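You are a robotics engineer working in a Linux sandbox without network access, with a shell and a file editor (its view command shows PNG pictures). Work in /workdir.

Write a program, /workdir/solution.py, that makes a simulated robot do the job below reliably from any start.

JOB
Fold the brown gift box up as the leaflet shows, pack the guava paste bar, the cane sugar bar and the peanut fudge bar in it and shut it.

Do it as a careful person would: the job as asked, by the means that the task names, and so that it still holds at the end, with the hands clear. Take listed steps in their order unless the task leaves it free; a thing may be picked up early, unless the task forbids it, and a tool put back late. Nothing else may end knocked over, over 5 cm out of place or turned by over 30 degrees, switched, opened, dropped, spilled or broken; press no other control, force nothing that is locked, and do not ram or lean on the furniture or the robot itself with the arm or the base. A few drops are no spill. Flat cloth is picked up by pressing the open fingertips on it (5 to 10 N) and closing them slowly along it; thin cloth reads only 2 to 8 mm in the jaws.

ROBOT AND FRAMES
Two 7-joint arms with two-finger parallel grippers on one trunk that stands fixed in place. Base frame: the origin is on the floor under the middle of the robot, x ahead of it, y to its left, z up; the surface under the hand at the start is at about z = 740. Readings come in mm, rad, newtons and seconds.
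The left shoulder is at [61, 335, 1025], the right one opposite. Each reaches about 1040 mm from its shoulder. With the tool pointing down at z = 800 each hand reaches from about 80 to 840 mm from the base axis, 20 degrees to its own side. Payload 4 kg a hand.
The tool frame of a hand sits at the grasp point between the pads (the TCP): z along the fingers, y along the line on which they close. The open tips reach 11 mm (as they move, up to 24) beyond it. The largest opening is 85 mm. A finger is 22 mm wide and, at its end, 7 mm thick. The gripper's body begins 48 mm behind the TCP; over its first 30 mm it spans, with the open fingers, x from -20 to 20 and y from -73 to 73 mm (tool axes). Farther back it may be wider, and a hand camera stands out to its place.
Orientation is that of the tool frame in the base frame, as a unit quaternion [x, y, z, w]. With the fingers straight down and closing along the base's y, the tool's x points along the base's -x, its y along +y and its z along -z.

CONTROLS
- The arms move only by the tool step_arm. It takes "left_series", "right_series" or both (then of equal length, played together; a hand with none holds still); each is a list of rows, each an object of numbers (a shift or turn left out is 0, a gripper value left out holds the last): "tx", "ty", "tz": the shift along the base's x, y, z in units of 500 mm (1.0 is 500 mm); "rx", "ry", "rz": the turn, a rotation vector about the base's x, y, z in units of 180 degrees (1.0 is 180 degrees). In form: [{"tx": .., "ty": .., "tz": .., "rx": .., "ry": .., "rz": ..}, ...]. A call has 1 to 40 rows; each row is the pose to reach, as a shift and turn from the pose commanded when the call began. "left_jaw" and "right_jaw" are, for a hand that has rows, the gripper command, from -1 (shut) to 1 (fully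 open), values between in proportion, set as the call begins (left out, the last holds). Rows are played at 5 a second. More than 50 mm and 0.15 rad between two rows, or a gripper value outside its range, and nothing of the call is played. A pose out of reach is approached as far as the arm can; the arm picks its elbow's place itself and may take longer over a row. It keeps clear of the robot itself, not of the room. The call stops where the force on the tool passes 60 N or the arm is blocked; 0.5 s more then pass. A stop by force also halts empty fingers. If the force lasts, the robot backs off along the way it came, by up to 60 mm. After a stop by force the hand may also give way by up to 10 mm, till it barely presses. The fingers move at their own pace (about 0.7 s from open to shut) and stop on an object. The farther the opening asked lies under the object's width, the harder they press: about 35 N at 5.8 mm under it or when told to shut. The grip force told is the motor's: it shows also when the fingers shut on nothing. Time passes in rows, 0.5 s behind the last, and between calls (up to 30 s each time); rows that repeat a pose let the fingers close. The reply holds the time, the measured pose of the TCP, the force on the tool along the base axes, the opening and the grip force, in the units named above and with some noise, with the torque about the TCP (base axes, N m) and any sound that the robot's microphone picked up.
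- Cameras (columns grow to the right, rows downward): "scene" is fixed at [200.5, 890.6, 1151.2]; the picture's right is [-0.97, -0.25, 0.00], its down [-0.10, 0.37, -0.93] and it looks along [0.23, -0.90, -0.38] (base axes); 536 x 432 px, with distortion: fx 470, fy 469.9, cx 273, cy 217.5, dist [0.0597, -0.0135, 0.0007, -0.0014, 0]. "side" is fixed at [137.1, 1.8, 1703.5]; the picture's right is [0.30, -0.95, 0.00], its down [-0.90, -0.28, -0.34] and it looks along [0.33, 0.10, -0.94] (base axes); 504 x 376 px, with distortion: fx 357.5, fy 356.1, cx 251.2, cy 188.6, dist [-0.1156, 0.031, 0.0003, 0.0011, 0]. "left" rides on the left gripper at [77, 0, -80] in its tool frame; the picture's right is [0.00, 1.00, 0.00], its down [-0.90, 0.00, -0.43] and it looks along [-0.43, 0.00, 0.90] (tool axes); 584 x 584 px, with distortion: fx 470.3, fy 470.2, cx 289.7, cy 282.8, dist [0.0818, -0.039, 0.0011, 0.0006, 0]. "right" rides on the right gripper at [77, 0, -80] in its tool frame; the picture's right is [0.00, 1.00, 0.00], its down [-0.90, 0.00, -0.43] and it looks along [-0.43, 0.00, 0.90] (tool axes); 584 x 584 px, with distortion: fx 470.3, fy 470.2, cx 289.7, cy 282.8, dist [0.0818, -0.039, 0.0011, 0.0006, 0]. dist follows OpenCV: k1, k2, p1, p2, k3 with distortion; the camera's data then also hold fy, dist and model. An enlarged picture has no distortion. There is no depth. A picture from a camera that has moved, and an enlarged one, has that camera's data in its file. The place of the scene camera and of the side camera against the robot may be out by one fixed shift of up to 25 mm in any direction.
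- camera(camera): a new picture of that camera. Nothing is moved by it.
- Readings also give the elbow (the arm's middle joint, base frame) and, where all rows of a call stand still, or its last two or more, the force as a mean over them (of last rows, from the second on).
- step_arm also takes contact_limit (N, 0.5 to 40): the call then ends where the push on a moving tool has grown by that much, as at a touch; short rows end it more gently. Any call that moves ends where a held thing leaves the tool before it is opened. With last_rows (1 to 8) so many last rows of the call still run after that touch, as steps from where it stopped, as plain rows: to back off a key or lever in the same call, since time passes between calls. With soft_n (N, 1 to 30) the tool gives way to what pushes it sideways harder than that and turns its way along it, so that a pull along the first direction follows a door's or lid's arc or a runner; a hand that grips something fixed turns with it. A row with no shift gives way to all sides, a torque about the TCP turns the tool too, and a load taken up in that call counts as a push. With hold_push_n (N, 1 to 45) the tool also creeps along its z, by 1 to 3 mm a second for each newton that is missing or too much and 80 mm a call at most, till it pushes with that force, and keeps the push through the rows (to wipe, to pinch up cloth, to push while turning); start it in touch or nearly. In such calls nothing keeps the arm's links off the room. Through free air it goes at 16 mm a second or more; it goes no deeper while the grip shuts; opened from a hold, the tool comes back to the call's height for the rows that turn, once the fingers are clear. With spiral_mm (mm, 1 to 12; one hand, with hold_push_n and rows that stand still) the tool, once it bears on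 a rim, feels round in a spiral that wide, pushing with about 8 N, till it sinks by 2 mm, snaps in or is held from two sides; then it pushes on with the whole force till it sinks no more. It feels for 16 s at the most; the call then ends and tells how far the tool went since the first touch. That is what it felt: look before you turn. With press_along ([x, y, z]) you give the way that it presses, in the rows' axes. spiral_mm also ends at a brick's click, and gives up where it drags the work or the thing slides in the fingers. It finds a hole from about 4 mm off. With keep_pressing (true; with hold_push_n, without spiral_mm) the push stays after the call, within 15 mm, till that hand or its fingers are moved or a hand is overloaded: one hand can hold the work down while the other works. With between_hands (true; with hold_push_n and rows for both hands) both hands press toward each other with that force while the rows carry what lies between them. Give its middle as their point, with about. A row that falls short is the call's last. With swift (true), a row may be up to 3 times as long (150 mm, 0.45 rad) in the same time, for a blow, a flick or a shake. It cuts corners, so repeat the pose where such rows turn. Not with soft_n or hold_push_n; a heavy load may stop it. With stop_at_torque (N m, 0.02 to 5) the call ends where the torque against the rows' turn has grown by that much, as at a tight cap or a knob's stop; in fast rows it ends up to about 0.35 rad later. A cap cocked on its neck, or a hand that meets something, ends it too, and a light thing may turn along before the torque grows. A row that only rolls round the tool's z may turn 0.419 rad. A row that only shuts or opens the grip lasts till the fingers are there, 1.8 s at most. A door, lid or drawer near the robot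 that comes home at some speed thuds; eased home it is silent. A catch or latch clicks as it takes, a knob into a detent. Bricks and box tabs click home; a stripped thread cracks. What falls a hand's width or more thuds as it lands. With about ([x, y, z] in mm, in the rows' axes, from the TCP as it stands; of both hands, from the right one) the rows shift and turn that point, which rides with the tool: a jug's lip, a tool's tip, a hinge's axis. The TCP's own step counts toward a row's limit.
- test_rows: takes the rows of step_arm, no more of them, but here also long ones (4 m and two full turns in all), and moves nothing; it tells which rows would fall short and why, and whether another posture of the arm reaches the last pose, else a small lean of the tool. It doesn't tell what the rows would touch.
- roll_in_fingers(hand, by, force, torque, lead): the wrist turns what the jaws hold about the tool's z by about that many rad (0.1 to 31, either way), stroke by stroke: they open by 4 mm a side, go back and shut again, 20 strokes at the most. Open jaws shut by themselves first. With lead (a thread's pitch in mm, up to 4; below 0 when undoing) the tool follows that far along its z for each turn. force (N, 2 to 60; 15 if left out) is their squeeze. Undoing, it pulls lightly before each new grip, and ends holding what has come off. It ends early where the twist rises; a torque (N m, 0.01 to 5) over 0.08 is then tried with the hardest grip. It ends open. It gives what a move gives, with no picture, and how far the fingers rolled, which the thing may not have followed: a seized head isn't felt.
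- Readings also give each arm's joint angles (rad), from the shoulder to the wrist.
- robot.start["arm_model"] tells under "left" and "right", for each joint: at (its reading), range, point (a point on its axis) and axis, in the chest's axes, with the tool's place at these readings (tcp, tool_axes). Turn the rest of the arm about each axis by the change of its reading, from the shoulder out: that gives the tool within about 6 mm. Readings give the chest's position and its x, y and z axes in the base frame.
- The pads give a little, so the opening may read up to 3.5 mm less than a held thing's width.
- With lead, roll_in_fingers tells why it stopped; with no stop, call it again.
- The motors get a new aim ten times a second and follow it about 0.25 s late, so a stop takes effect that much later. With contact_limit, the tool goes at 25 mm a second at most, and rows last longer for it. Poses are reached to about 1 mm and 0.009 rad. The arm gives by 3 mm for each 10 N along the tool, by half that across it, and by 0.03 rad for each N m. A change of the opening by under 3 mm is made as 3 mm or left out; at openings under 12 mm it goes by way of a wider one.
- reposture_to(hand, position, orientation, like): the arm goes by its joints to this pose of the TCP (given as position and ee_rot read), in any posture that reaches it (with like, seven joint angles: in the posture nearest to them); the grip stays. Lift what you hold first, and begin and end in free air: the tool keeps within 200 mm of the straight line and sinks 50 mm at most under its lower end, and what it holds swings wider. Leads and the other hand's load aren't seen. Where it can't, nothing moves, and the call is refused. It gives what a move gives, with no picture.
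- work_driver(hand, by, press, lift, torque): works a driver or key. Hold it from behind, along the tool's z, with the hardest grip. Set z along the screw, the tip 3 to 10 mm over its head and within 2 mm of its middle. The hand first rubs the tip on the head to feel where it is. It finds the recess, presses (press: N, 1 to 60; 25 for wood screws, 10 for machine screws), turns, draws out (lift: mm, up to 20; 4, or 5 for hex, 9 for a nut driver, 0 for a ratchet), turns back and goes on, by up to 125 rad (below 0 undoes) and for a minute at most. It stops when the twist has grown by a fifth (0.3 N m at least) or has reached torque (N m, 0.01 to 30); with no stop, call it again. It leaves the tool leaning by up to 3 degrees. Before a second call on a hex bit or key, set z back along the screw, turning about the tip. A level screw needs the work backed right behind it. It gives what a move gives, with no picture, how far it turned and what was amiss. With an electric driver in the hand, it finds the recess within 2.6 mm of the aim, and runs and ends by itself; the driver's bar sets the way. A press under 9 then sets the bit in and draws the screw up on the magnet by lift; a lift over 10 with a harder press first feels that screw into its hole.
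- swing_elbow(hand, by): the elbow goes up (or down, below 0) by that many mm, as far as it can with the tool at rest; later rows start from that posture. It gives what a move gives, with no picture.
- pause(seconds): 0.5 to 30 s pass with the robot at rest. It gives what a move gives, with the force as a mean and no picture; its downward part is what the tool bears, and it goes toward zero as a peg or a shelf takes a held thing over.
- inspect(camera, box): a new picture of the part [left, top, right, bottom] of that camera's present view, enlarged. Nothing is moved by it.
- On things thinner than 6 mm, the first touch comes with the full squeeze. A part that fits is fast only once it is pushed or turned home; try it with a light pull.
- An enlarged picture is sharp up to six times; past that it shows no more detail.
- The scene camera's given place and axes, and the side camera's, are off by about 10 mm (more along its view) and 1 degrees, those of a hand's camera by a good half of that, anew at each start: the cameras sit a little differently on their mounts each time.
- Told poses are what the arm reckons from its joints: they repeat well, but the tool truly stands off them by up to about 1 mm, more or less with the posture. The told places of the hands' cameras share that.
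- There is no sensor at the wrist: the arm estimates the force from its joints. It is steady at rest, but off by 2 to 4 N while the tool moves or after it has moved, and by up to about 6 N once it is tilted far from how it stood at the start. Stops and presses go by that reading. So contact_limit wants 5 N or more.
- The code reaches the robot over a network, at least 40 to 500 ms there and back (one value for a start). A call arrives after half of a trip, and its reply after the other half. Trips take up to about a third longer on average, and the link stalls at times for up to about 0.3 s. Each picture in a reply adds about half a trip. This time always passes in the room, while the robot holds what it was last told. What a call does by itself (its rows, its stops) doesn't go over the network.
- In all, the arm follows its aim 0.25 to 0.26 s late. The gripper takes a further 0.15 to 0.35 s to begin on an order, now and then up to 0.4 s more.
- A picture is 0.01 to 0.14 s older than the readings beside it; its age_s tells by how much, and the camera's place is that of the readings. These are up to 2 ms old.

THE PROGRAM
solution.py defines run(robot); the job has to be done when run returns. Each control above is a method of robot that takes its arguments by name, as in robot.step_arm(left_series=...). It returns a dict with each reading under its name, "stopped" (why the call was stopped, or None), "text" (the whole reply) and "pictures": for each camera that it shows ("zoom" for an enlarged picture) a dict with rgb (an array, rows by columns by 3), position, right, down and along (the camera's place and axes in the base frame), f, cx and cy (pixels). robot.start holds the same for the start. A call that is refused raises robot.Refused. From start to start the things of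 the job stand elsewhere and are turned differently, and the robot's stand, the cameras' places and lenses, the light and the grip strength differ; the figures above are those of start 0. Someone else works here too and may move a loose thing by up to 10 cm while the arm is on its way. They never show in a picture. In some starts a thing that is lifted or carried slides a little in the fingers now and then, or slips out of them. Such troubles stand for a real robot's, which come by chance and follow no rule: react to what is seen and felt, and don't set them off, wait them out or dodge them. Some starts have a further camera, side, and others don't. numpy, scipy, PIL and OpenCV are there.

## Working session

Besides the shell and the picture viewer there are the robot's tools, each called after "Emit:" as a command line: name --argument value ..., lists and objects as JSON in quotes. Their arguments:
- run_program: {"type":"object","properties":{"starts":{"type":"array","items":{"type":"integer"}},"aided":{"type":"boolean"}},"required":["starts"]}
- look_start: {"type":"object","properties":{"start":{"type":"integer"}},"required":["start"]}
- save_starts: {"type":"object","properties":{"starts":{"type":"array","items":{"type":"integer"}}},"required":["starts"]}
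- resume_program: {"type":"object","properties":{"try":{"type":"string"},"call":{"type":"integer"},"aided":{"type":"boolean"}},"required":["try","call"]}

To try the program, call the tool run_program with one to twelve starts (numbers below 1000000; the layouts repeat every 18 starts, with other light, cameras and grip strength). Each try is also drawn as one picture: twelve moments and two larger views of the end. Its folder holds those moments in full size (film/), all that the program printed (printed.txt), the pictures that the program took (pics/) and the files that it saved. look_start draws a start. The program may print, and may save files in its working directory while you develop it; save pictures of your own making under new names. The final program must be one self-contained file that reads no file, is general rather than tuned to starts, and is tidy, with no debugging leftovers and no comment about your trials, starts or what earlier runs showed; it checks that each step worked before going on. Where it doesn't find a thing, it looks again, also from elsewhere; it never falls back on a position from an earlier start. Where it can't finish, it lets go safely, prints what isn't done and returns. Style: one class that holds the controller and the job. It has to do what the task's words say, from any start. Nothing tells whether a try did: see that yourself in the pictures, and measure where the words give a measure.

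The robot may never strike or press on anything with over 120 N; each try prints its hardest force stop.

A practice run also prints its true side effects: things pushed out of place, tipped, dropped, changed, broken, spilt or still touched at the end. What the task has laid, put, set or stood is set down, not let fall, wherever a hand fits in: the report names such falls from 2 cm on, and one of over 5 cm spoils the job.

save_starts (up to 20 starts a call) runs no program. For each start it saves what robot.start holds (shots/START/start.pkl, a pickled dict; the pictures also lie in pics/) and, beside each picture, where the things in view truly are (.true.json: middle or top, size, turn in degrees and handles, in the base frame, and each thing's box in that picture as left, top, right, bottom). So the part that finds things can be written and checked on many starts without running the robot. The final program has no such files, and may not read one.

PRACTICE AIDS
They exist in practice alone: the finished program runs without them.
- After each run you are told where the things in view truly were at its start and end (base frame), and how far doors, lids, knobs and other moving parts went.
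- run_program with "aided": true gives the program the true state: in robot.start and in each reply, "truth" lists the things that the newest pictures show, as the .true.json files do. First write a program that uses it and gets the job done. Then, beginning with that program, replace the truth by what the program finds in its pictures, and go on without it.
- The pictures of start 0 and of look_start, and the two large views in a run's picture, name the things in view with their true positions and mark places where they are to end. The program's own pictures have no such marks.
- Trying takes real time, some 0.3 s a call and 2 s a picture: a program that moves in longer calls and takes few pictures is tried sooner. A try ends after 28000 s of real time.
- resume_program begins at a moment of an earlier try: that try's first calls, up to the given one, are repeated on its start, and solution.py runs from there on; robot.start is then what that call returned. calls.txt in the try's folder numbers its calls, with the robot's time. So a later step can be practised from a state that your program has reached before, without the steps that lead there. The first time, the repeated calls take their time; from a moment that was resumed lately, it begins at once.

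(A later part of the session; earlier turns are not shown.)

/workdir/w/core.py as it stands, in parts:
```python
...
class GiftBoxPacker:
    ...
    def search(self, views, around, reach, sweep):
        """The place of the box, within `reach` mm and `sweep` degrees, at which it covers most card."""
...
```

```bash
cd /workdir && python3 - <<'E'
import json,re,glob
for d in ['051_start931','051_start932','051_start935','060_start936','052_start932','053_start932','054_start932','051_start928']:
    L=[json.loads(l) for l in open('runs/%s/log.jsonl'%d)]; pt=None; po=None; pT=None
    for e in L:
        r=e['r']; k=e['k']
        if 'time' not in r: continue
        j=k.get('left_jaw'); T=[t for t in r.get('truth') or [] if 'guava' in t['name']]
        if 'left the' in (r.get('stopped') or '') and 'left hand' in r['stopped'] and T and abs(r['left_position'][0]-T[0]['centre'][0])<30 and abs(r['left_position'][1]-T[0]['centre'][1])<30:
            print(d[:3],d[-3:],e['n'],'rows',len(k['left_series']),re.search(r'row \d+',r['stopped']).group(),'dt %.1f'%(r['time']-pt),'from',po,'cmd',j and round((j+1)*42.5,1),'->',r['left_opening'],r['left_gripper_force'],r['left_wrist_force'],'bar',pT and (pT[0]['centre'],pT[0]['yaw']),(T[0]['centre'],T[0]['yaw'],T[0]['tilt']),T[0].get('size'))
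        pt=r['time']; po=r.get('left_opening'); pT=T
E
grep -h -o "stopped in row [0-9]* (left hand): the held[^\"]*" runs/060*/log.jsonl | head -1
```

```text
051 931 383 rows 6 row 6 dt 2.5 from 60.1 cmd 32.7 -> 33.1 0.4 [0.2, -1.4, -0.8] bar ([429.0, 440.0, 748.0], 159.0) ([428.0, 439.0, 748.0], 158.0, 0) [95.0, 40.0, 17.0]
051 931 388 rows 26 row 15 dt 3.8 from 30.0 cmd None -> 28.9 0.1 [0.5, -0.6, -1.6] bar ([428.0, 439.0, 776.0], 158.0) ([430.0, 306.0, 748.0], 122.0, 0) [95.0, 40.0, 17.0]
051 932 43 rows 6 row 5 dt 2.2 from 60.3 cmd 32.7 -> 32.8 0.1 [0.2, -0.9, 1.6] bar ([660.0, 213.0, 750.0], 120.0) ([661.0, 214.0, 750.0], 120.0, 2) [95.0, 40.0, 17.0]
051 932 46 rows 6 row 5 dt 2.1 from 60.1 cmd 30.9 -> 31.2 0.1 [0.4, -0.7, 1.3] bar ([661.0, 214.0, 750.0], 120.0) ([661.0, 214.0, 750.0], 120.0, 2) [95.0, 40.0, 17.0]
051 932 49 rows 6 row 6 dt 2.2 from 60.3 cmd 29.1 -> 29.6 0.0 [0.4, -0.2, 1.6] bar ([661.0, 214.0, 750.0], 120.0) ([661.0, 214.0, 750.0], 120.0, 2) [95.0, 40.0, 17.0]
051 935 402 rows 6 row 6 dt 3.2 from 60.0 cmd 32.7 -> 42.1 1.7 [-0.4, -0.4, 0.9] bar ([329.0, 400.0, 748.0], -30.0) ([328.0, 399.0, 748.0], -29.0, 0) [95.0, 40.0, 17.0]
060 936 392 rows 6 row 5 dt 2.3 from 60.5 cmd 37.0 -> 37.7 0.9 [0.5, 1.1, 1.6] bar ([346.0, 398.0, 748.0], -49.0) ([346.0, 398.0, 749.0], -49.0, 0) [95.0, 40.0, 17.0]
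052 932 46 rows 4 row 4 dt 1.8 from 38.0 cmd 35.0 -> 34.8 0.0 [-0.4, -1.1, 1.4] bar ([661.0, 214.0, 750.0], 120.0) ([661.0, 214.0, 750.0], 120.0, 2) [95.0, 40.0, 17.0]
052 932 88 rows 4 row 4 dt 2.5 from 60.3 cmd 32.7 -> 32.8 0.0 [0.1, -1.3, 1.0] bar ([661.0, 214.0, 750.0], 120.0) ([661.0, 214.0, 750.0], 120.0, 2) [95.0, 40.0, 17.0]
052 932 99 rows 4 row 3 dt 1.4 from 30.4 cmd 29.0 -> 39.3 0.1 [0.2, -1.3, 1.1] bar ([661.0, 214.0, 750.0], 120.0) ([661.0, 214.0, 750.0], 120.0, 2) [95.0, 40.0, 17.0]
052 932 100 rows 4 row 4 dt 1.7 from 39.3 cmd 26.0 -> 30.4 1.9 [-0.6, -1.1, 1.0] bar ([661.0, 214.0, 750.0], 120.0) ([661.0, 214.0, 750.0], 120.0, 2) [95.0, 40.0, 17.0]
052 932 101 rows 4 row 4 dt 1.5 from 30.4 cmd 23.0 -> 23.7 0.1 [-0.7, -0.9, 0.9] bar ([661.0, 214.0, 750.0], 120.0) ([661.0, 214.0, 750.0], 120.0, 2) [95.0, 40.0, 17.0]
053 932 41 rows 2 row 2 dt 1.0 from 37.7 cmd None -> 37.7 0.8 [-1.4, -0.7, 1.6] bar ([661.0, 214.0, 762.0], 120.0) ([661.0, 213.0, 750.0], 120.0, 2) [95.0, 40.0, 17.0]
053 932 45 rows 2 row 2 dt 1.1 from 36.9 cmd None -> 36.9 0.9 [-0.5, 0.0, 1.5] bar ([661.0, 214.0, 763.0], 120.0) ([660.0, 213.0, 750.0], 120.0, 2) [95.0, 40.0, 17.0]
053 932 57 rows 2 row 2 dt 1.0 from 37.7 cmd None -> 37.7 0.9 [-2.1, 0.5, 2.2] bar ([661.0, 213.0, 761.0], 120.0) ([661.0, 213.0, 750.0], 120.0, 2) [95.0, 40.0, 17.0]
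053 932 73 rows 2 row 2 dt 1.1 from 37.2 cmd None -> 37.2 1.4 [-1.4, 0.2, -0.4] bar ([660.0, 213.0, 762.0], 120.0) ([660.0, 213.0, 750.0], 120.0, 2) [95.0, 40.0, 17.0]
053 932 97 rows 2 row 2 dt 1.0 from 36.9 cmd None -> 36.4 0.8 [-0.8, -0.7, 0.2] bar ([660.0, 214.0, 762.0], 120.0) ([660.0, 215.0, 750.0], 120.0, 2) [95.0, 40.0, 17.0]
053 932 103 rows 4 row 4 dt 2.0 from 60.1 cmd 36.5 -> 35.9 0.1 [-0.5, -2.1, 1.0] bar ([660.0, 215.0, 750.0], 120.0) ([660.0, 215.0, 750.0], 120.0, 2) [95.0, 40.0, 17.0]
053 932 181 rows 2 row 2 dt 1.0 from 33.5 cmd None -> 34.1 2.8 [0.6, -0.6, 3.0] bar ([654.0, 225.0, 756.0], 120.0) ([654.0, 226.0, 750.0], 120.0, 2) [95.0, 40.0, 17.0]
053 932 188 rows 5 row 5 dt 1.8 from 33.5 cmd None -> 33.5 0.9 [-0.1, -0.7, 0.1] bar ([654.0, 226.0, 750.0], 120.0) ([654.0, 226.0, 756.0], 120.0, 10) [95.0, 40.0, 17.0]
053 932 197 rows 2 row 2 dt 1.0 from 33.5 cmd None -> 34.1 1.8 [0.3, -0.1, 3.0] bar ([654.0, 226.0, 756.0], 120.0) ([653.0, 226.0, 750.0], 120.0, 2) [95.0, 40.0, 17.0]
053 932 205 rows 2 row 2 dt 1.0 from 33.5 cmd None -> 34.1 1.7 [-0.9, -0.8, 3.1] bar ([653.0, 226.0, 756.0], 120.0) ([654.0, 226.0, 750.0], 120.0, 2) [95.0, 40.0, 17.0]
053 932 209 rows 2 row 2 dt 1.3 from 34.1 cmd None -> 34.1 1.0 [0.1, -0.2, 1.1] bar ([653.0, 226.0, 755.0], 120.0) ([653.0, 227.0, 750.0], 120.0, 2) [95.0, 40.0, 17.0]
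053 932 213 rows 2 row 2 dt 1.0 from 33.3 cmd None -> 33.3 2.3 [-1.2, 0.3, 2.5] bar ([653.0, 227.0, 759.0], 120.0) ([653.0, 227.0, 750.0], 120.0, 2) [95.0, 40.0, 17.0]
053 932 216 rows 5 row 5 dt 1.3 from 33.3 cmd None -> 33.3 1.5 [0.7, 0.3, -2.0] bar ([653.0, 227.0, 750.0], 120.0) ([653.0, 227.0, 758.0], 120.0, 7) [95.0, 40.0, 17.0]
053 932 221 rows 2 row 2 dt 1.0 from 33.5 cmd None -> 33.5 2.5 [-0.1, -0.5, 4.2] bar ([653.0, 227.0, 756.0], 120.0) ([653.0, 228.0, 750.0], 120.0, 1) [95.0, 40.0, 17.0]
053 932 224 rows 5 row 5 dt 1.3 from 34.1 cmd None -> 34.1 0.8 [0.3, 1.1, -0.3] bar ([652.0, 228.0, 750.0], 120.0) ([652.0, 228.0, 756.0], 120.0, 9) [95.0, 40.0, 17.0]
053 932 229 rows 2 row 2 dt 1.0 from 33.3 cmd None -> 33.3 1.5 [-1.1, -0.9, 5.2] bar ([652.0, 228.0, 758.0], 120.0) ([652.0, 228.0, 750.0], 120.0, 1) [95.0, 40.0, 17.0]
053 932 232 rows 5 row 5 dt 1.5 from 33.5 cmd None -> 33.3 1.0 [-0.4, -0.4, 0.7] bar ([652.0, 228.0, 750.0], 120.0) ([652.0, 228.0, 756.0], 120.0, 10) [95.0, 40.0, 17.0]
053 932 235 rows 4 row 4 dt 2.1 from 60.3 cmd 33.0 -> 33.3 0.1 [1.1, -0.9, 0.9] bar ([653.0, 228.0, 750.0], 120.0) ([652.0, 229.0, 750.0], 120.0, 1) [95.0, 40.0, 17.0]
054 932 173 rows 3 row 3 dt 1.7 from 40.3 cmd 37.5 -> 40.0 2.6 [0.6, -1.6, 1.2] bar ([658.0, 219.0, 750.0], 120.0) ([658.0, 219.0, 750.0], 120.0, 2) [95.0, 40.0, 17.0]
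054 932 254 rows 3 row 3 dt 2.0 from 40.3 cmd 37.0 -> 36.9 0.1 [1.2, -1.9, 0.5] bar ([656.0, 223.0, 750.0], 120.0) ([656.0, 223.0, 750.0], 120.0, 2) [95.0, 40.0, 17.0]
051 928 390 rows 22 row 10 dt 2.6 from 34.4 cmd None -> 33.2 0.1 [-0.7, -0.1, 1.4] bar ([639.0, 362.0, 775.0], -53.0) ([488.0, 305.0, 748.0], -54.0, 0) [95.0, 40.0, 17.0]
051 928 430 rows 19 row 7 dt 1.8 from 34.4 cmd None -> 32.4 0.0 [0.0, 0.4, 0.8] bar ([487.0, 305.0, 775.0], -54.0) ([459.0, 281.0, 748.0], -68.0, 0) [95.0, 40.0, 17.0]
stopped in row 5 (left hand): the held thing left the tool; the commanded pose is now the measured one
```

```bash
cd /workdir && wc -l w/core.py && sed -n 1,420p w/core.py
```

```text
1163 w/core.py
import re
from contextlib import suppress

import cv2
import numpy as np
from numpy.lib.stride_tricks import sliding_window_view
from scipy.ndimage import map_coordinates
from scipy.spatial.transform import Rotation

HANDS = ("left", "right")
SIDE = {"left": 1, "right": -1}
OTHER = {"left": "right", "right": "left"}
ELBOW_UP = [0.0, 0.3, -0.2, 1.6, 0.0, 1.3, -1.4]
UP = np.array([0.0, 0.0, 1.0])
TABLE_Z = 740.0
CORNER = (-11.0, 0.0, 24.0)     # edge of the shut fingertips on the side away from the camera
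BAR_GRIP = (0.0, 0.0, 22.3)     # where the middle of a held bar lies, level with the fingertips
BAR_SIZE = np.array([95.0, 40.0, 17.0])
FRONT, BACK = (0, -1), (0, 1)
BLANK_MIDDLE, BLANK_RADIUS = np.array([0.0, 50.0, 0.0]), 245
# name: (how warm and how green its wrapper is, the mm of squeeze that hold it without a dent)
BARS = {"guava paste bar": (1.3, -0.4, 3.0), "cane sugar bar": (0.32, 0.41, 2.6), "peanut fudge bar": (1.19, 0.36, 2.4)}
ELBOW_ROOM = 270                # this far from the open box's middle, a hand can turn freely
TWIST_SLIP = 0.14               # the fingers turn by this share more than the card they press on
TRIES = 8
CELL = 5
CHART = np.stack(np.meshgrid(np.arange(0, 1100, CELL), np.arange(-800, 800, CELL), [TABLE_Z]), axis=-1)[:, :, 0]


class Trouble(Exception):
    """A step did not work."""


def require(condition, otherwise):
    if not condition:
        raise Trouble(otherwise)


def vec(*values):
    return np.array(values, float)


def unit(v):
    v = np.asarray(v, float)
    return v / np.linalg.norm(v)


def flat(v):
    return vec(v[0], v[1], 0.0)


def sin(degrees):
    return np.sin(np.radians(degrees))


def cos(degrees):
    return np.cos(np.radians(degrees))


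def turn(axis, degrees):
    return Rotation.from_rotvec(unit(axis) * np.radians(degrees)).as_matrix()


def shoulder(hand):
    return vec(61, 335 * SIDE[hand], 0)


def nearer(spot):
    return "left" if spot[1] > 0 else "right"


def apart(a, b):
    return np.linalg.norm(np.asarray(a)[..., :2] - np.asarray(b)[..., :2], axis=-1)


def pointing_down(yaw):
    return turn(UP, yaw) @ np.diag([-1.0, 1.0, -1.0])


def split(rot, hand):
    """An orientation as lean (a rotation vector) and yaw, the yaw within the range of that hand's wrist."""
    axis = np.cross(-UP, rot[:, 2])
    size = np.linalg.norm(axis)
    lean = axis / size * np.arctan2(size, -rot[2, 2]) if size > 1e-9 else np.zeros(3)
    upright = Rotation.from_rotvec(-lean).as_matrix() @ rot
    yaw = np.degrees(np.arctan2(upright[1, 0], upright[0, 0])) + 180
    return np.r_[lean, np.radians(SIDE[hand] * ((SIDE[hand] * yaw + 45) % 360 - 45))]


def join(parts):
    return Rotation.from_rotvec(parts[:3]).as_matrix() @ pointing_down(np.degrees(parts[3]))


def fingertips(opening):
    """The point midway between the fingertips, in the tool frame."""
    return vec(0, 0, np.sqrt(57.15 ** 2 - (opening / 2 - 6) ** 2) - 33)


# -------------------------------------------------------------------- shapes


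def mirrored(half):
    return [*half, *[(-x, y) for x, y in half[::-1]]]


def blank_panels():
    """name: (the panel it hangs on, a point of its crease, the way it sticks out, its outline), on the flat blank."""
    ear = [(88.5, 57.6), (137, 57.6), (140.1, 62), (140.1, 102.5), (115.5, 116.6), (88.5, 118.5)]
    wing = [(82.3, 122.5), (93.5, 125), (102, 128.8), (113, 137), (129, 155), (138, 170), (138, 206), (82.3, 225.5)]
    tuck = [(77.8, 230), (77.8, 267), (75, 277.5), (66.7, 285.8), (55.5, 288.7)]
    inner = [(159.7, 53.4), (222, 50.6), (222.2, 41), (224, 38), (224, 21), (222.2, 18)]
    panels = {
        "base": (None, (0, 0), BACK, mirrored([(91, -56), (91, 56)])),
        "front wall": ("base", (0, -56), FRONT, mirrored([(88.5, -56), (88.5, -119.3), (10.5, -119.3), (6, -110.5)])),
        "back wall": ("base", (0, 56), BACK, mirrored([(88.5, 56), (88.5, 120)])),
        "lid": ("back wall", (0, 120), BACK, mirrored([(82.3, 120), (82.3, 230)])),
        "tuck": ("lid", (0, 230), BACK, mirrored(tuck)),
    }
    for hand in HANDS:
        for name, parent, outline in (
                ("outer wall", "base", [(91, -56.8), (154.7, -56.8), (154.7, 56.8), (91, 56.8)]),
                ("wall top", hand + " outer wall", [(154.7, -55), (159.7, -53.4), (159.7, 53.4), (154.7, 55)]),
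                ("inner wall", hand + " wall top", inner + [(x, -y) for x, y in inner[::-1]]),
                ("front ear", "front wall", [(x, -y) for x, y in ear]),
                ("back ear", "back wall", ear),
                ("wing", "lid", wing)):
            outline = [(-SIDE[hand] * x, y) for x, y in outline]
            panels[hand + " " + name] = (parent, outline[0], (-SIDE[hand], 0), outline)
    return panels


PANELS = blank_panels()


def card_faces(bends):
    """Both faces of every panel, in the box's frame, for the given bends of the creases."""
    frames, faces = {None: (np.eye(3), UP)}, []
    for name, (parent, crease, out, outline) in PANELS.items():
        rot, origin = frames[parent]
        bend = turn(np.cross(flat(out), UP), bends.get(name, 0))
        frames[name] = rot, origin = rot @ bend, origin + rot @ (flat(crease) - bend @ flat(crease))
        faces += [np.c_[outline, np.full(len(outline), z)] @ rot.T + origin for z in (-0.8, 0.8)]
    return faces


def scatter(faces, count):
    """Points spread evenly over the faces."""
    fans = vec(*[(face[0], face[i - 1], face[i]) for face in faces for i in range(2, len(face))])
    areas = np.linalg.norm(np.cross(fans[:, 1] - fans[:, 0], fans[:, 2] - fans[:, 0]), axis=1)
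    chosen = fans[np.searchsorted(np.cumsum(areas) / areas.sum(), (np.arange(count) + 0.5) / count)]
    return np.einsum("ij,ijk->ik", np.random.default_rng(0).dirichlet((1, 1, 1), count), chosen)


def bar_faces(width=BAR_SIZE[1]):
    ring = vec((-1, -1), (1, -1), (1, 1), (-1, 1)) * (BAR_SIZE[0], width) / 2
    low, high = np.c_[ring, np.zeros(4)], np.c_[ring, np.full(4, BAR_SIZE[2])]
    return [high] + [vec(low[i - 1], low[i], high[i], high[i - 1]) for i in range(4)]


def placed(points, place):
    """Points of a thing's own frame when it stands on the table at (x, y, heading)."""
    return points @ turn(UP, place[2]).T + (place[0], place[1], TABLE_Z)


# -------------------------------------------------------------------- pictures


def ramp(values, low, high):
    return np.clip((values - low) / (high - low), 0, 1)


def read_picture(picture):
    """A picture without distortion, its colours told relative to the table's, which is the coolest thing in sight."""
    lens = vec((picture["f"], 0, picture["cx"]), (0, picture.get("fy", picture["f"]), picture["cy"]), (0, 0, 1))
    rgb = cv2.undistort(np.asarray(picture["rgb"], np.float32), lens, vec(*picture.get("dist", np.zeros(5))))
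    red, green, blue = np.log(cv2.GaussianBlur(rgb, (0, 0), 0.7) + 4).transpose(2, 0, 1)
    tints = np.stack([red - blue, green - (red + blue) / 2, (red + green + blue) / 3])
    bright = tints[:, tints[2] > np.percentile(tints[2], 70) - 0.7]
    table = np.median(bright[:, bright[0] < np.percentile(bright[0], 8) + 0.15], axis=1)
    warm, green, light = tints - table[:, None, None]
    lit = ramp(light, -1.6, -1.3)
    return {"lens": lens, "eye": vec(*picture["position"]),
            "axes": np.column_stack([picture["right"], picture["down"], picture["along"]]),
            "warm": warm, "green": green, "lit": lit,
            "table": ramp(light, -1.0, -0.7) * (1 - 2 * ramp(warm, 0.08, 0.16)),
            "card": lit * (2 * ramp(warm, 0.1, 0.65) - 1) * ramp(abs(green - 0.05), 0.15, 0.1)}


def wrapper(view, name):
    """1 on that bar's wrapper, -1 beside it and 0 where it is too dark to tell."""
    warm, green = BARS[name][:2]
    likeness = ramp(view["green"] / green, 0.2, 0.8) * ramp(abs(view["warm"] - warm), 0.7, 0.5)
    return cv2.morphologyEx(2 * likeness - 1, cv2.MORPH_CLOSE, np.ones((9, 9))) * view["lit"]


def on_chart(points):
    return (points - CHART[0, 0])[..., :2] / CELL


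def project(view, points, mount):
    """Pixels of points; `mount` is the camera's shift (mm) and turn (degrees) from its told place."""
    seen = ((points - view["eye"]) @ view["axes"] - mount[:3]) @ Rotation.from_rotvec(mount[3:], degrees=True).as_matrix()
    seen[..., 2] = np.maximum(seen[..., 2], 10)
    return (seen @ view["lens"].T)[..., :2] / seen[..., 2:]


def sample(image, pixels):
    return map_coordinates(image, [pixels[..., 1], pixels[..., 0]], order=1)


def silhouette(shape, faces):
    mask = np.zeros(shape, np.float32)
    for face in faces:
        cv2.fillPoly(mask, [np.round(face * 16).astype(np.int32)], 1, shift=4)
    return mask


def match_outline(evidence, faces, reach):
    """Follow the rim of the faces' silhouette and look across it for the rim in the picture.
    `evidence` is 1 on the thing, -1 beside it and 0 where that is not known. Gives for each match the two corners
    it lies between, its share of the way, the rim's normal and the offset, and the number of places looked at."""
    corners = np.vstack(faces)
    ends = np.cumsum([len(face) for face in faces])
    following = np.arange(1, ends[-1] + 1)
    following[ends - 1] = np.r_[0, ends[:-1]]
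    sides = corners[following] - corners
    lengths = np.linalg.norm(sides, axis=1) + 1e-6
    counts = np.minimum(lengths / 4, 200).astype(int)
    first = np.repeat(np.arange(len(corners)), counts)
    share = np.concatenate([(np.arange(count) + 0.5) / count for count in counts])
    spots = corners[first] + sides[first] * share[:, None]
    normals = sides[first, ::-1] * (1, -1) / lengths[first, None]
    mask = silhouette(evidence.shape, faces)
    inward = sample(mask, spots - 2 * normals) - sample(mask, spots + 2 * normals)
    rim = (abs(inward) > 0.95) & (abs(sample(evidence, spots - 4 * normals) * sample(evidence, spots + 4 * normals)) > 0.1)
    first, share, spots, normals = first[rim], share[rim], spots[rim], normals[rim] * np.sign(inward[rim, None])
    steps = np.arange(-reach - 4, reach + 5)
    across = sliding_window_view(sample(evidence, spots[:, None] + normals[:, None] * steps[:, None]), 9, axis=1)
    clarity = np.minimum(across[..., :4].mean(axis=2), -across[..., 5:].mean(axis=2))
    best = np.argmax(clarity - abs(steps[4:-4]) * 0.2 / reach, axis=1)
    each = np.arange(len(best))
    offsets = best - reach + across[each, best, 2:7].sum(axis=1) / 2
    clear = clarity[each, best] > 0.4
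    return first[clear], following[first[clear]], share[clear, None], normals[clear], offsets[clear], len(clear)


def fit_outline(evidences, draw, start, spread, reaches=(24, 24, 12, 12, 6, 6, 3, 3)):
    """Adjust values till the faces that `draw` gives for each picture lie on the outlines seen.
    Gives the values, their uncertainties and the share of the outline that fits."""
    values, spread = vec(*start), vec(*spread)
    for reach in reaches:
        drawn = draw(values)
        nudged = [draw(values + step) for step in np.eye(len(values)) * 0.05]
        slopes, offsets, tried = [], [], 0
        for i, evidence in enumerate(evidences):
            first, second, share, normals, found, count = match_outline(evidence, drawn[i], reach)
            motion = np.stack([np.vstack(other[i]) - np.vstack(drawn[i]) for other in nudged]) / 0.05
            slopes.append(((motion[:, first] * (1 - share) + motion[:, second] * share) * normals).sum(axis=2).T)
            offsets.append(found)
            tried += count
        slopes, offsets, change = np.vstack(slopes), np.concatenate(offsets), np.zeros(len(values))
        for _ in range(4):
            weights = 0.25 / (1 + ((offsets - slopes @ change) / (reach / 3)) ** 2) ** 2
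            certainty = slopes.T * weights @ slopes + np.diag(spread ** -2)
            change = np.linalg.solve(certainty, slopes.T * weights @ offsets + (start - values) / spread ** 2)
        values = values + change
    return values, np.sqrt(np.diag(np.linalg.inv(certainty))), np.sum(abs(offsets) < 2) / max(tried, 40)


class GiftBoxPacker:
    def __init__(self, robot):
        self.robot = robot
        self.state = robot.start
        self.aim = {hand: self.pose(hand) for hand in HANDS}
        self.mount = {hand: np.zeros(6) for hand in HANDS}
        self.box = vec(0, 0, 0)
        self.bends = dict.fromkeys(list(PANELS)[1:], 0.0)
        self.bars = {}
        self.packed = {}
        self.laden = None
        self.clicked = False
        self.rim = self.room = None
        self.turning_spot = self.flat_place = self.folding_place = self.shutting_place = None

    # ---------------------------------------------------------------- moving

    def call(self, control, **arguments):
        reply = getattr(self.robot, control)(**arguments)
        if "left_position" in reply:
            self.state = reply
        self.clicked |= "click" in reply["text"]
        return reply

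    def pose(self, hand):
        return vec(*self.state[hand + "_position"]), Rotation.from_quat(self.state[hand + "_ee_rot"]).as_matrix()

    def force(self, hand):
        return vec(*self.state[hand + "_wrist_force"])

    def opening(self, hand):
        return self.state[hand + "_opening"]

    def settle(self, *hands):
        """Take the measured pose as the commanded one, which holds while the hand bears no load."""
        for hand in hands:
            self.aim[hand] = self.pose(hand)

    def wait(self, seconds):
        self.call("pause", seconds=seconds)

    def move_both(self, ways, jaws=None, step=45, swing=0.14, rest=0, **options):
        """Lead each hand through its list of poses, the hands keeping pace with each other."""
        last = dict(self.aim)
        rows = {hand: [] for hand in ways}
        for i in range(max(map(len, ways.values()))):
            goal = {hand: way[min(i, len(way) - 1)] for hand, way in ways.items()}
            shift = {hand: goal[hand][0] - last[hand][0] for hand in ways}
            change = {hand: split(goal[hand][1], hand) - split(last[hand][1], hand) for hand in ways}
            count = int(max(max(np.linalg.norm(shift[h]) / step, (np.linalg.norm(change[h][:3]) + abs(change[h][3])) / swing)
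                            for h in ways)) + 1
            for hand in ways:
                place, rot = last[hand]
                rows[hand] += [(place + shift[hand] * k / count, join(split(rot, hand) + change[hand] * k / count))
                               for k in range(1, count + 1)]
            last = goal
        for hand in ways:
            rows[hand] += [last[hand]] * rest
        for first in range(0, max(map(len, rows.values())), 40):
            arguments = dict(options)
            for hand in ways:
                chunk = rows[hand][first:first + 40]
                arguments[hand + "_series"] = [self.row(self.aim[hand], pose) for pose in chunk]
                self.aim[hand] = chunk[-1]
                if jaws and jaws.get(hand) is not None:
                    arguments[hand + "_jaw"] = float(np.clip(jaws[hand] / 42.5 - 1, -1, 1))
            reply = self.call("step_arm", **arguments)
            shortfalls, stopped = re.findall(r"short by ([\d.]+) mm and ([\d.]+) rad", reply["text"]), reply["stopped"]
            if shortfalls or stopped:
                self.settle(*ways)
            require(all(float(mm) < 3 and float(rad) < 0.1 for mm, rad in shortfalls), "a pose is out of reach")
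            if stopped and "left the tool" in stopped:
                laden, self.laden = self.laden, None
                require(not laden, "the bar has slipped out")
                done = first + int(re.search(r"row (\d+)", reply["text"]).group(1)) - 1
                return self.move_both({hand: rows[hand][done:] or rows[hand][-1:] for hand in ways}, jaws, step, swing, **options)
            if stopped and "contact_limit" not in options:
                raise Trouble("the arm was stopped: " + stopped)
            if stopped:
                return True
        return False

    def check_load(self):
        """Make sure that the bar is still in the fingers; a soft one is hardly felt, so this may take several readings."""
        for _ in range(4):
            if self.state[self.laden + "_gripper_force"] > 0.35:
                return
            self.wait(0.5)
        self.laden = None
        raise Trouble("the bar is not in the fingers")

    @staticmethod
    def row(base, pose):
        values = np.r_[(pose[0] - base[0]) / 500, Rotation.from_matrix(pose[1] @ base[1].T).as_rotvec() / np.pi]
        return dict(zip(("tx", "ty", "tz", "rx", "ry", "rz"), map(float, values)))

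    def move(self, hand, *poses, jaw=None, **options):
        return self.move_both({hand: poses}, {hand: jaw}, **options)

    def shift(self, hand, offset, **options):
        place, rot = self.aim[hand]
        return self.move(hand, (place + offset, rot), **options)

    def grip(self, hand, opening):
        self.shift(hand, 0, jaw=opening)

    def travel(self, hand, pose, over, jaw=None):
        """Up to the height `over` above the table, across, and down to the pose."""
        place, rot = self.aim[hand]
        level = TABLE_Z + over
        if place[2] < level - 5:
            self.move(hand, (vec(*place[:2], level), rot))
        self.move(hand, (vec(*pose[0][:2], max(level, pose[0][2])), pose[1]), pose, jaw=jaw, rest=1)

    def stand_by(self, hand):
        """Out of the way, with the elbow up."""
        place, rot = self.aim[hand]
        home = {"hand": hand, "position": [430, 420 * SIDE[hand], TABLE_Z + 320], "like": ELBOW_UP,
                "orientation": Rotation.from_matrix(pointing_down(270 * SIDE[hand])).as_quat().tolist()}
        if place[2] < TABLE_Z + 280:
            self.move(hand, (vec(*place[:2], TABLE_Z + 300), rot))
        try:
            self.call("reposture_to", **home)
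        except self.robot.Refused:
            self.move(hand, (vec(*home["position"]), rot))
            self.call("reposture_to", **home)
        self.settle(hand)

    def touch_down(self, hand, depth):
        return self.shift(hand, -UP * depth, contact_limit=5, step=2)

    # ---------------------------------------------------------------- looking

    def snap(self, hand):
        return dict(read_picture(self.call("camera", camera=hand)["pictures"][hand]), hand=hand)

    def look_at(self, hand, spot, yaw, height):
        """A picture with a spot of the table as near its middle as the arm's reach allows."""
        rot = pointing_down(yaw * SIDE[hand])
        out = flat(spot) + rot[:, 0] * (0.42 * (height + 80) - 77) - shoulder(hand)
        out *= min(1, np.sqrt(685 ** 2 - (height + 25) ** 2) / np.linalg.norm(out))
        self.move(hand, (shoulder(hand) + out + UP * (TABLE_Z + height), rot), jaw=85, rest=2)
        return self.snap(hand)

    def look_around(self, hand):
        """Pictures of this hand's half of the table."""
        self.stand_by(hand)
        views = [self.look_at(hand, (x, y * SIDE[hand]), yaw, height) for x, y, yaw, height in
                 ((400, 270, 270, 400), (620, 270, 270, 340), (430, 540, 90, 400), (720, 420, 35, 340))]
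        self.stand_by(hand)
        return views
```

```bash
cd /workdir && sed -n 420,800p w/core.py
```

```text
        return views

    def pixels(self, view, points):
        return project(view, points, self.mount[view["hand"]])

    def drawn(self, view, faces, place):
        return [self.pixels(view, placed(face, place)) for face in faces]

    def cover(self, views, faces, place):
        """Card pixels less table pixels under the faces."""
        return sum(np.vdot(view["card"], silhouette(view["card"].shape, self.drawn(view, faces, place))) for view in views)

    def search(self, views, around, reach, sweep):
        """The place of the box, within `reach` mm and `sweep` degrees, at which it covers most card."""
        faces = card_faces(self.bends)[::2]
        points = scatter(faces, 400)

        def best_shift(start, reach, step):
            line = np.arange(-reach, reach + 1, step)
            shifts = np.stack(np.meshgrid(line, line, [0]), axis=-1).reshape(-1, 1, 3)
            scores = sum(sample(view["card"], self.pixels(view, placed(points, start) + shifts)).sum(axis=1) for view in views)
            return start + shifts[scores.argmax(), 0]

        rough = [best_shift(around + (0, 0, swing), reach, 20) for swing in range(-sweep, sweep + 1, 10)]
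        finer = [best_shift(start + (0, 0, swing), 20, 5) for start in rough for swing in (-3, 0, 3)]
        return max(finer, key=lambda place: self.cover(views, faces, place))

    def calibrate(self, views):
        """Find how each camera sits on its hand, together with the flat blank's place."""
        faces = card_faces({})

        def draw(values):
            mounts = dict(zip(HANDS, values[3:].reshape(2, 6)))
            return [[project(view, placed(face, values), mounts[view["hand"]]) for face in faces] for view in views]

        values, doubt, share = fit_outline([view["card"] for view in views], draw, np.r_[self.box, np.zeros(12)],
                                           [30, 30, 5] + [8, 8, 10, 1, 1, 1] * 2, (30, 30, 24, 24, 16, 16))
        self.mark("calib %s %.2f" % (values.round(1).tolist(), share))
        require(share > 0.75, "the flat box was not found")
        self.box, self.mount = values[:3], dict(zip(HANDS, values[3:].reshape(2, 6)))

    def chart(self, views):
        """For each spot of the table, how far it is from the rim and from anything that stands in the way."""
        votes = sum(sample(view["table"], self.pixels(view, CHART)) for view in views)
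        bare = cv2.morphologyEx(np.uint8(votes > 0.5), cv2.MORPH_OPEN, np.ones((7, 7)))
        top = silhouette(bare.shape, [cv2.convexHull(cv2.findNonZero(bare))[:, 0]])
        blank = cv2.dilate(silhouette(bare.shape, [on_chart(placed(face, self.box)) for face in card_faces({})]), np.ones((5, 5)))
        standing = cv2.morphologyEx(np.uint8(top * (votes < 0.5) * (1 - blank)), cv2.MORPH_OPEN, np.ones((15, 15)))
        self.rim, self.room = (CELL * cv2.distanceTransform(np.uint8(free), cv2.DIST_L2, 5).clip(0, 100) for free in (top, 1 - standing))

    def find_bar(self, name, views):
        """Note the bar's place and width (x, y, heading, width), and tell whether it was seen."""
        evidences = [wrapper(view, name) for view in views]
        votes = sum(sample(np.maximum(evidence, 0), self.pixels(view, CHART + 14 * UP)) for view, evidence in zip(views, evidences))
        spot = CHART.reshape(-1, 3)[np.argmax(cv2.GaussianBlur(votes * (self.rim > 10), (0, 0), 5))]
        inside = scatter(bar_faces()[:1], 200)
        start = max((vec(*spot[:2], heading, BAR_SIZE[1]) for heading in range(0, 180, 10)),
                    key=lambda place: sample(votes, on_chart(placed(inside, place))).sum())
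        place, doubt, share = fit_outline(evidences, lambda place: [self.drawn(view, bar_faces(place[3]), place) for view in views],
                                          start, (15, 15, 15, 3))
        self.mark("bar %s %s %.2f" % (name, place.round(1).tolist(), share))
        if share > 0.4 and doubt[:3].max() < 2:
            self.bars[name] = place
            return True
        return False

    def bar(self, name):
        """Where a bar lies on the table; if that isn't known, the hands look for it."""
        found = name in self.bars or any(self.find_bar(name, self.look_around(hand)) for hand in HANDS)
        require(found, "the %s is not to be seen" % name)
        return self.bars[name]

    def measure(self, views, changed):
        """Find where the box stands and how its creases are bent; those named may be far from what is expected."""
        names, bends = list(self.bends), dict(self.bends)

        def draw(values):
            faces = card_faces(dict(zip(names, values[3:])))
            return [self.drawn(view, faces, values) for view in views]

        for name in changed:
            bends[name] = max(range(0, 121, 6), key=lambda angle: self.cover(views, card_faces({**bends, name: angle})[::2], self.box)
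                              - 5 * abs(angle - self.bends[name]))
        values, doubt, share = fit_outline([view["card"] for view in views], draw, np.r_[self.box, list(bends.values())],
                                           [10, 10, 4] + [8 if name in changed else 2 for name in names])
        self.mark("fit %.2f" % share)
        if share > 0.65:
            self.box, self.bends = values[:3], dict(zip(names, values[3:]))
        return share > 0.65

    def observe(self, expected=()):
        """Look at the box from both sides, and from elsewhere if that isn't enough."""
        self.bends.update(expected)
        corners = np.vstack(card_faces(self.bends))
        for yaw, height in ((270, 330), (180, 400)):
            for hand in HANDS:
                self.stand_by(hand)
            views = []
            for hand in HANDS:
                views.append(self.look_at(hand, self.point((corners.min(axis=0) + corners.max(axis=0)) / 2), yaw, height))
                self.stand_by(hand)
            if self.measure(views, expected):
                return views
            self.box = self.search(views, self.box, 160, 90)
            if self.measure(views, expected) or self.measure(views, self.bends):
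                return views
        raise Trouble("the box is not to be made out")

    def look_in(self):
        """Note how far along the box each bar in it lies."""
        views, self.packed = self.observe(), {}
        inside = np.stack(np.meshgrid(np.arange(-82, 83, 2), np.arange(-52, 53, 2), [19]), axis=-1).reshape(-1, 3)
        for name in BARS:
            seen = np.min([sample(wrapper(view, name), self.pixels(view, placed(inside, self.box))) for view in views], axis=0) > 0.3
            if seen.mean() > 0.05:
                self.packed[name] = inside[seen, 0].mean()
        self.mark("packed %s" % {name[:4]: round(x) for name, x in self.packed.items()})

    def confirm_box(self, hand):
        """Make sure by the other hand's camera that the box was not moved while this hand was on its way."""
        views, faces = [self.snap(OTHER[hand])], card_faces(self.bends)[::2]
        here, best = (self.cover(views, faces, place) for place in (self.box, self.search(views, self.box, 120, 20)))
        self.mark("confirm %.0f %.0f" % (here, best))
        require(here > 0.88 * best - 300, "the box has been moved")

    def survey(self):
        self.stand_by("right")
        views = self.look_around("left") + self.look_around("right")
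        self.box = self.search(views, vec(520, 0, -180), 320, 180)
        for hand in HANDS:
            views += [self.look_at(hand, self.point(BLANK_MIDDLE), yaw, height) for yaw, height in ((270, 220), (160, 300), (45, 260))]
            self.stand_by(hand)
        self.calibrate(views)
        self.chart(views)
        for name in BARS:
            require(self.find_bar(name, views), "the %s is not to be seen" % name)
        self.plan()

    def plan(self):
        """Choose where the box is to stand for each part of the work."""
        edge = CHART[0, np.argmax(self.rim[len(CHART) // 2] > 0), 0]
        outline = np.vstack(card_faces({}))
        self.flat_place = max((vec(edge + 203, y, -180) for y in range(-140, 141, 10)),
                              key=lambda place: 10 * min(sample(self.room, on_chart(placed(outline, place))).min(), 30) - abs(place[1] - 60))
        cost = apart(CHART, placed(BLANK_MIDDLE, self.flat_place)) + 10 * np.maximum(BLANK_RADIUS + 25 - self.room, 0)
        self.turning_spot = CHART.reshape(-1, 3)[np.argmin(cost + 1e4 * (self.rim < 150))]
        self.folding_place = vec(max(430, edge + 130), 0, -90)
        self.shutting_place = vec(max(430, edge + 140), -150, 0)

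    # ---------------------------------------------------------------- the box's frame

    def axes(self):
        return turn(UP, self.box[2])

    def point(self, local):
        return vec(*self.box[:2], TABLE_Z) + self.axes() @ np.asarray(local, float)

    def local(self, hand, tip):
        place, rot = self.pose(hand)
        return self.axes().T @ (place + rot @ tip - self.point((0, 0, 0)))

    def tool(self, local, tip, camera, lean=0, toward=None):
        """The pose with `tip` at a point of the box's frame, the camera on the side `camera`,
        leaning by `lean` degrees toward a direction (the camera's, unless given)."""
        camera = unit(flat(camera))
        toward = camera if toward is None else unit(flat(toward))
        upright = np.column_stack([camera, np.cross(-UP, camera), -UP])
        rot = self.axes() @ turn(np.cross(UP, toward), lean) @ upright
        return self.point(local) - rot @ tip, rot

    # ---------------------------------------------------------------- holding and dragging

    def hold(self, hand, spot, camera, over, force=20, lean=0, height=0):
        """Press the open fingertips on the card and keep them there."""
        self.travel(hand, self.tool((*spot, height + 12 + 11 * sin(lean)), fingertips(85), camera, lean), over, jaw=85)
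        self.confirm_box(hand)
        require(self.touch_down(hand, 22), "the card was not felt under the fingers")
        self.shift(hand, 0, rest=4, hold_push_n=force, keep_pressing=True, press_along=[0, 0, -1])

    def let_go(self, hand):
        self.shift(hand, UP * 30)
        self.settle(hand)

    def drag(self, stations):
        """Slide the box through the given places (x, y, heading), pressing across a short crease."""
        def stretch(choice):
            spots = [placed(vec(*choice[1], 0), place) for place in (self.box, *stations)]
            return max(apart(spots, shoulder(choice[0]))) + 1e4 * (sample(self.rim, on_chart(vec(*spots))).min() < 45)

        hand, spot = min(((hand, (x, 56)) for hand in HANDS for x in (-89.7, 89.7)), key=stretch)
        first = self.box[2]
        facing = -1 if 50 <= SIDE[hand] * (first + stations[-1][2]) / 2 % 360 < 230 else 1
        self.hold(hand, (spot[0] - 11 * facing, spot[1]), (facing, 0), 130, force=10, lean=5)
        tip = fingertips(85) + vec(11, 0, 0)
        height = self.local(hand, tip)[2]
        way = []
        for self.box in stations:
            place, rot = self.tool((*spot, height), tip, (facing, 0), 5)
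            way.append((place, turn(UP, TWIST_SLIP * (self.box[2] - first)) @ rot))
        self.move(hand, *way, step=16, swing=0.09, rest=1, hold_push_n=10, press_along=[0, 0, -1])
        self.let_go(hand)

    def lay_out(self, within):
        """Bring the blank to where its front wall faces the left hand and its lid the right one."""
        for _ in range(7):
            self.clear_table()
            swing = self.flat_place[2] - self.box[2]
            if apart(self.box, self.flat_place) < within and abs(swing) < within / 3:
                return
            headings = self.box[2] + np.linspace(0, np.clip(swing, -95, 95), 11) if abs(swing) > 15 else []
            stations = [vec(*(self.turning_spot - turn(UP, heading) @ BLANK_MIDDLE)[:2], heading) for heading in headings]
            self.drag(stations + [self.flat_place] * (abs(swing) <= 95).item())
            self.observe()
        raise Trouble("the box does not follow the fingers")

    def at_front_wall(self, hand, height=32):
        return self.tool((-50 * SIDE[hand], -56, height), fingertips(0), (-SIDE[hand], 0))

    def carry(self, hand, *goals):
        """Slide the box through the given places (x, y, heading) by its pinched front wall."""
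        way = []
        for goal in goals:
            for self.box in np.linspace(self.box, goal, int(abs(goal[2] - self.box[2]) / 9) + 2)[1:]:
                way.append(self.at_front_wall(hand))
        self.move(hand, *way, step=20, rest=2)

    def pinch(self, hand, pose):
        """Bring the open fingers astride a panel and shut them on it."""
        require(not self.move(hand, pose, step=5, contact_limit=10), "the fingers met the box too early")
        self.grip(hand, 0)
        self.mark("pinched %.1f" % self.opening(hand), hand)
        require(self.opening(hand) > 0.7, "the card is not between the fingers")

    def take_box(self, hand, goal):
        """Pinch the front wall and bring the box to a place, turning it where it is well away from the back of the table."""
        self.travel(hand, self.at_front_wall(hand, 90), 300, jaw=36)
        self.confirm_box(hand)
        self.pinch(hand, self.at_front_wall(hand))
        self.carry(hand, vec(goal[0], *self.box[1:]), goal)

    def release_box(self, hand):
        self.grip(hand, 36)
        self.move(hand, self.at_front_wall(hand, 100))

    def bring_box(self, goal):
        if apart(self.box, goal) > 20 or abs(self.box[2] - goal[2]) > 5:
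            hand = nearer(self.box + goal)
            self.take_box(hand, goal)
            self.release_box(hand)
            self.look_in()

    # ---------------------------------------------------------------- raising flaps

    def behind(self, hinge, out, angle, radius, lean):
        """The pose whose fingertip edge lies on an arc round a crease."""
        spot = flat(hinge) + radius * (flat(out) * cos(angle) + UP * sin(angle))
        return self.tool(spot, CORNER, out, lean)

    def scoop(self, hand, hinge, out, length, top, over):
        """Push on the edge of a flat flap and lead it up till its crease keeps it off the table."""
        place, rot = self.behind(hinge, out, 0, length + 10, -3)
        self.travel(hand, (place + UP * 8, rot), over, jaw=0)
        require(self.touch_down(hand, 16), "the table was not felt")
        level = UP * (self.local(hand, CORNER)[2] - 0.4)

        def arc(angle, radius):
            place, rot = self.behind(hinge, out, angle, radius, min(40, 2.8 * angle - 3, 110 - angle))
            return place + level, rot

        rise = [arc(a, length - 4 - 9 * cos(a) ** 2) for a in (0, 0, 2, 4, 6, 9, 12, 16, *range(20, top + 1, 5))]
        self.move(hand, arc(0, length + 6), *rise, step=6)
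        self.mark("scooped", hand)
        self.wait(2)
        loaded = self.force(hand)
        self.move(hand, arc(top - 5, length + 12), arc(50, length + 20), arc(25, length + 24), step=25, rest=1)
        self.mark("backed %.1f" % np.linalg.norm(loaded - self.force(hand)), hand)
        self.settle(hand)

    def overbend(self, hand, hinge, out, start):
        """Press a wall far past upright, so that it stands upright once it has sprung back."""
        way = [self.behind(hinge, out, a, 50, np.clip(115 - a, 0, 42)) for a in [*range(start, 145, 10), 149]]
        self.move(hand, *way, step=12)
        self.wait(20)
        self.mark("overbent", hand)
        self.move(hand, *way[-2:3:-2], self.behind(hinge, out, 40, 75, 40))
        self.mark("released", hand)

    def raise_front_wall(self):
        self.lay_out(12)
        self.hold("right", (0, 170), BACK, 80)
        if self.bends["front wall"] < 30:
            self.scoop("left", (25, -56), FRONT, 63.3, 75, 80)
        else:
            self.travel("left", self.behind((25, -56), FRONT, 14, 95, 40), 80, jaw=0)
        self.move("left", self.behind((25, -56), FRONT, 14, 75, 40))
        self.overbend("left", (25, -56), FRONT, 20)
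        self.let_go("right")
        self.observe({"front wall": 86})
        require(self.bends["front wall"] > 78, "the front wall does not stay up")

    def lift_tuck(self):
        self.lay_out(24)
        self.hold("left", (0, -8), FRONT, 130, force=25, lean=20)
        self.scoop("right", (0, 230), BACK, 58.5, 90, 80)
        self.let_go("left")
        self.observe({"tuck": 45})
        require(self.bends["tuck"] > 25, "the tuck flap does not stay up")

    def lift_lid(self):
        """Pinch the tuck flap and swing it over, keeping the lid taut, so that only the back wall's lower crease bends."""
        def arc(angle, lean, radius=174, depth=32):
            crease = vec(0, 56 + radius * cos(angle), 1 + radius * sin(angle))
            return self.tool(crease, fingertips(0) + vec(0, 0, depth), (-1, 0), lean, BACK)

        if self.bends["back wall"] > 35:
            return
        self.hold("left", (0, -8), FRONT, 130, force=25, lean=20)
        self.travel("right", arc(0, 46, depth=95), 130, jaw=34)
        self.pinch("right", arc(0, 46))
        self.move("right", *[arc(108 * part, 46 - 36 * part ** 2, 174 + min(3, 12 * part)) for part in np.linspace(0, 1, 13)[1:]], step=14)
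        self.wait(4)
        self.mark("swung", "right")
        self.move("right", arc(97, 14, 177), arc(86, 18, 177), arc(74, 24, 176), arc(63, 30, 176), step=20)
        self.grip("right", 34)
        self.move("right", arc(63, 30, depth=85), step=25)
        self.settle("right")
        self.mark("freed", "right")
        self.let_go("left")
        self.observe({"back wall": 51, "lid": 0, "tuck": 0})
        require(self.bends["back wall"] > 35, "the lid does not stay up")

    def raise_back_wall(self):
        self.hold("left", (175, 0), (1, 0), 260, lean=13)
        self.travel("right", self.tool((-25, 290, 200), CORNER, BACK, 20), 260, jaw=0)
        self.move("right", self.tool((-25, 230, 19), CORNER, BACK, 42))
        self.move("right", self.tool((-25, 115, 19), CORNER, BACK, 42), step=15)
        self.mark("behind", "right")
        self.overbend("right", (-25, 56), BACK, 25)
        self.let_go("left")
        self.observe({"back wall": 86, "lid": 0})
        require(self.bends["back wall"] > 76, "the back wall does not stay up")

    def fold_ears(self, hand):
        side, ears = -SIDE[hand], (hand + " back ear", hand + " front ear")

        def finger(x, y, z=22, lean=40, swing=0.0):
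            toward = vec(side * sin(lean), -swing, 0)
            return self.tool((x * side, y, z), fingertips(0), (side, 0), np.degrees(np.arcsin(np.linalg.norm(toward))), toward)

        def on_ear(wall, angle):
            x = 88.5 + 36 * cos(angle) + 11
            y = 56 - 33 * sin(angle) + 12 * np.clip(3 * cos(angle), -1, 1)
            late = np.clip((angle - 60) / 70, 0, 1)
            if wall > 0:
                # The gripper's linkage has to pass in front of the lid's wing, and then keep behind the front ear.
                linkage, z = np.interp(angle, (115, 160), (-9, 9)), np.interp(angle, (50, 85, 120, 160), (17, 28, 28, 17))
                return finger(x, y, z, 40 - 12 * late, (y - linkage) / 88 * np.clip((angle - 55) / 30, 0, 1))
            return finger(x, -y, 17 + 15 * late, 40 - 30 * late)

        if self.bends["back wall"] < 60:
            self.straighten_back_wall()
        self.take_box(OTHER[hand], self.folding_place)
        for ear, wall, top in zip(ears, (1, -1), (175, 154)):
            if self.bends[ear] > 87:
                continue
            if self.pose(hand)[0][2] > TABLE_Z + 200:
                self.travel(hand, finger(165, 92 * wall), 130, jaw=0)
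            self.move(hand, finger(165, 92 * wall), on_ear(wall, -22), step=25)
            self.move(hand, *[on_ear(wall, a) for a in np.linspace(-10, top, 18)], step=12)
            self.wait(14)
            self.mark("ear", hand)
            resistance = np.linalg.norm(self.force(hand))
            self.move(hand, *[on_ear(wall, a) for a in (140, 120, 100, 80)], finger(165, 20 * wall), step=20)
            self.mark("released", hand)
            self.bends["back wall"] = 69
            require(resistance < 15, "the hand was held up")
            self.bends[ear] = 90
        self.release_box(OTHER[hand])
        self.observe({"back wall": 69, **dict.fromkeys(ears, 90)})
        require(min(self.bends[ear] for ear in ears) > 87, "an ear does not stay folded")
```

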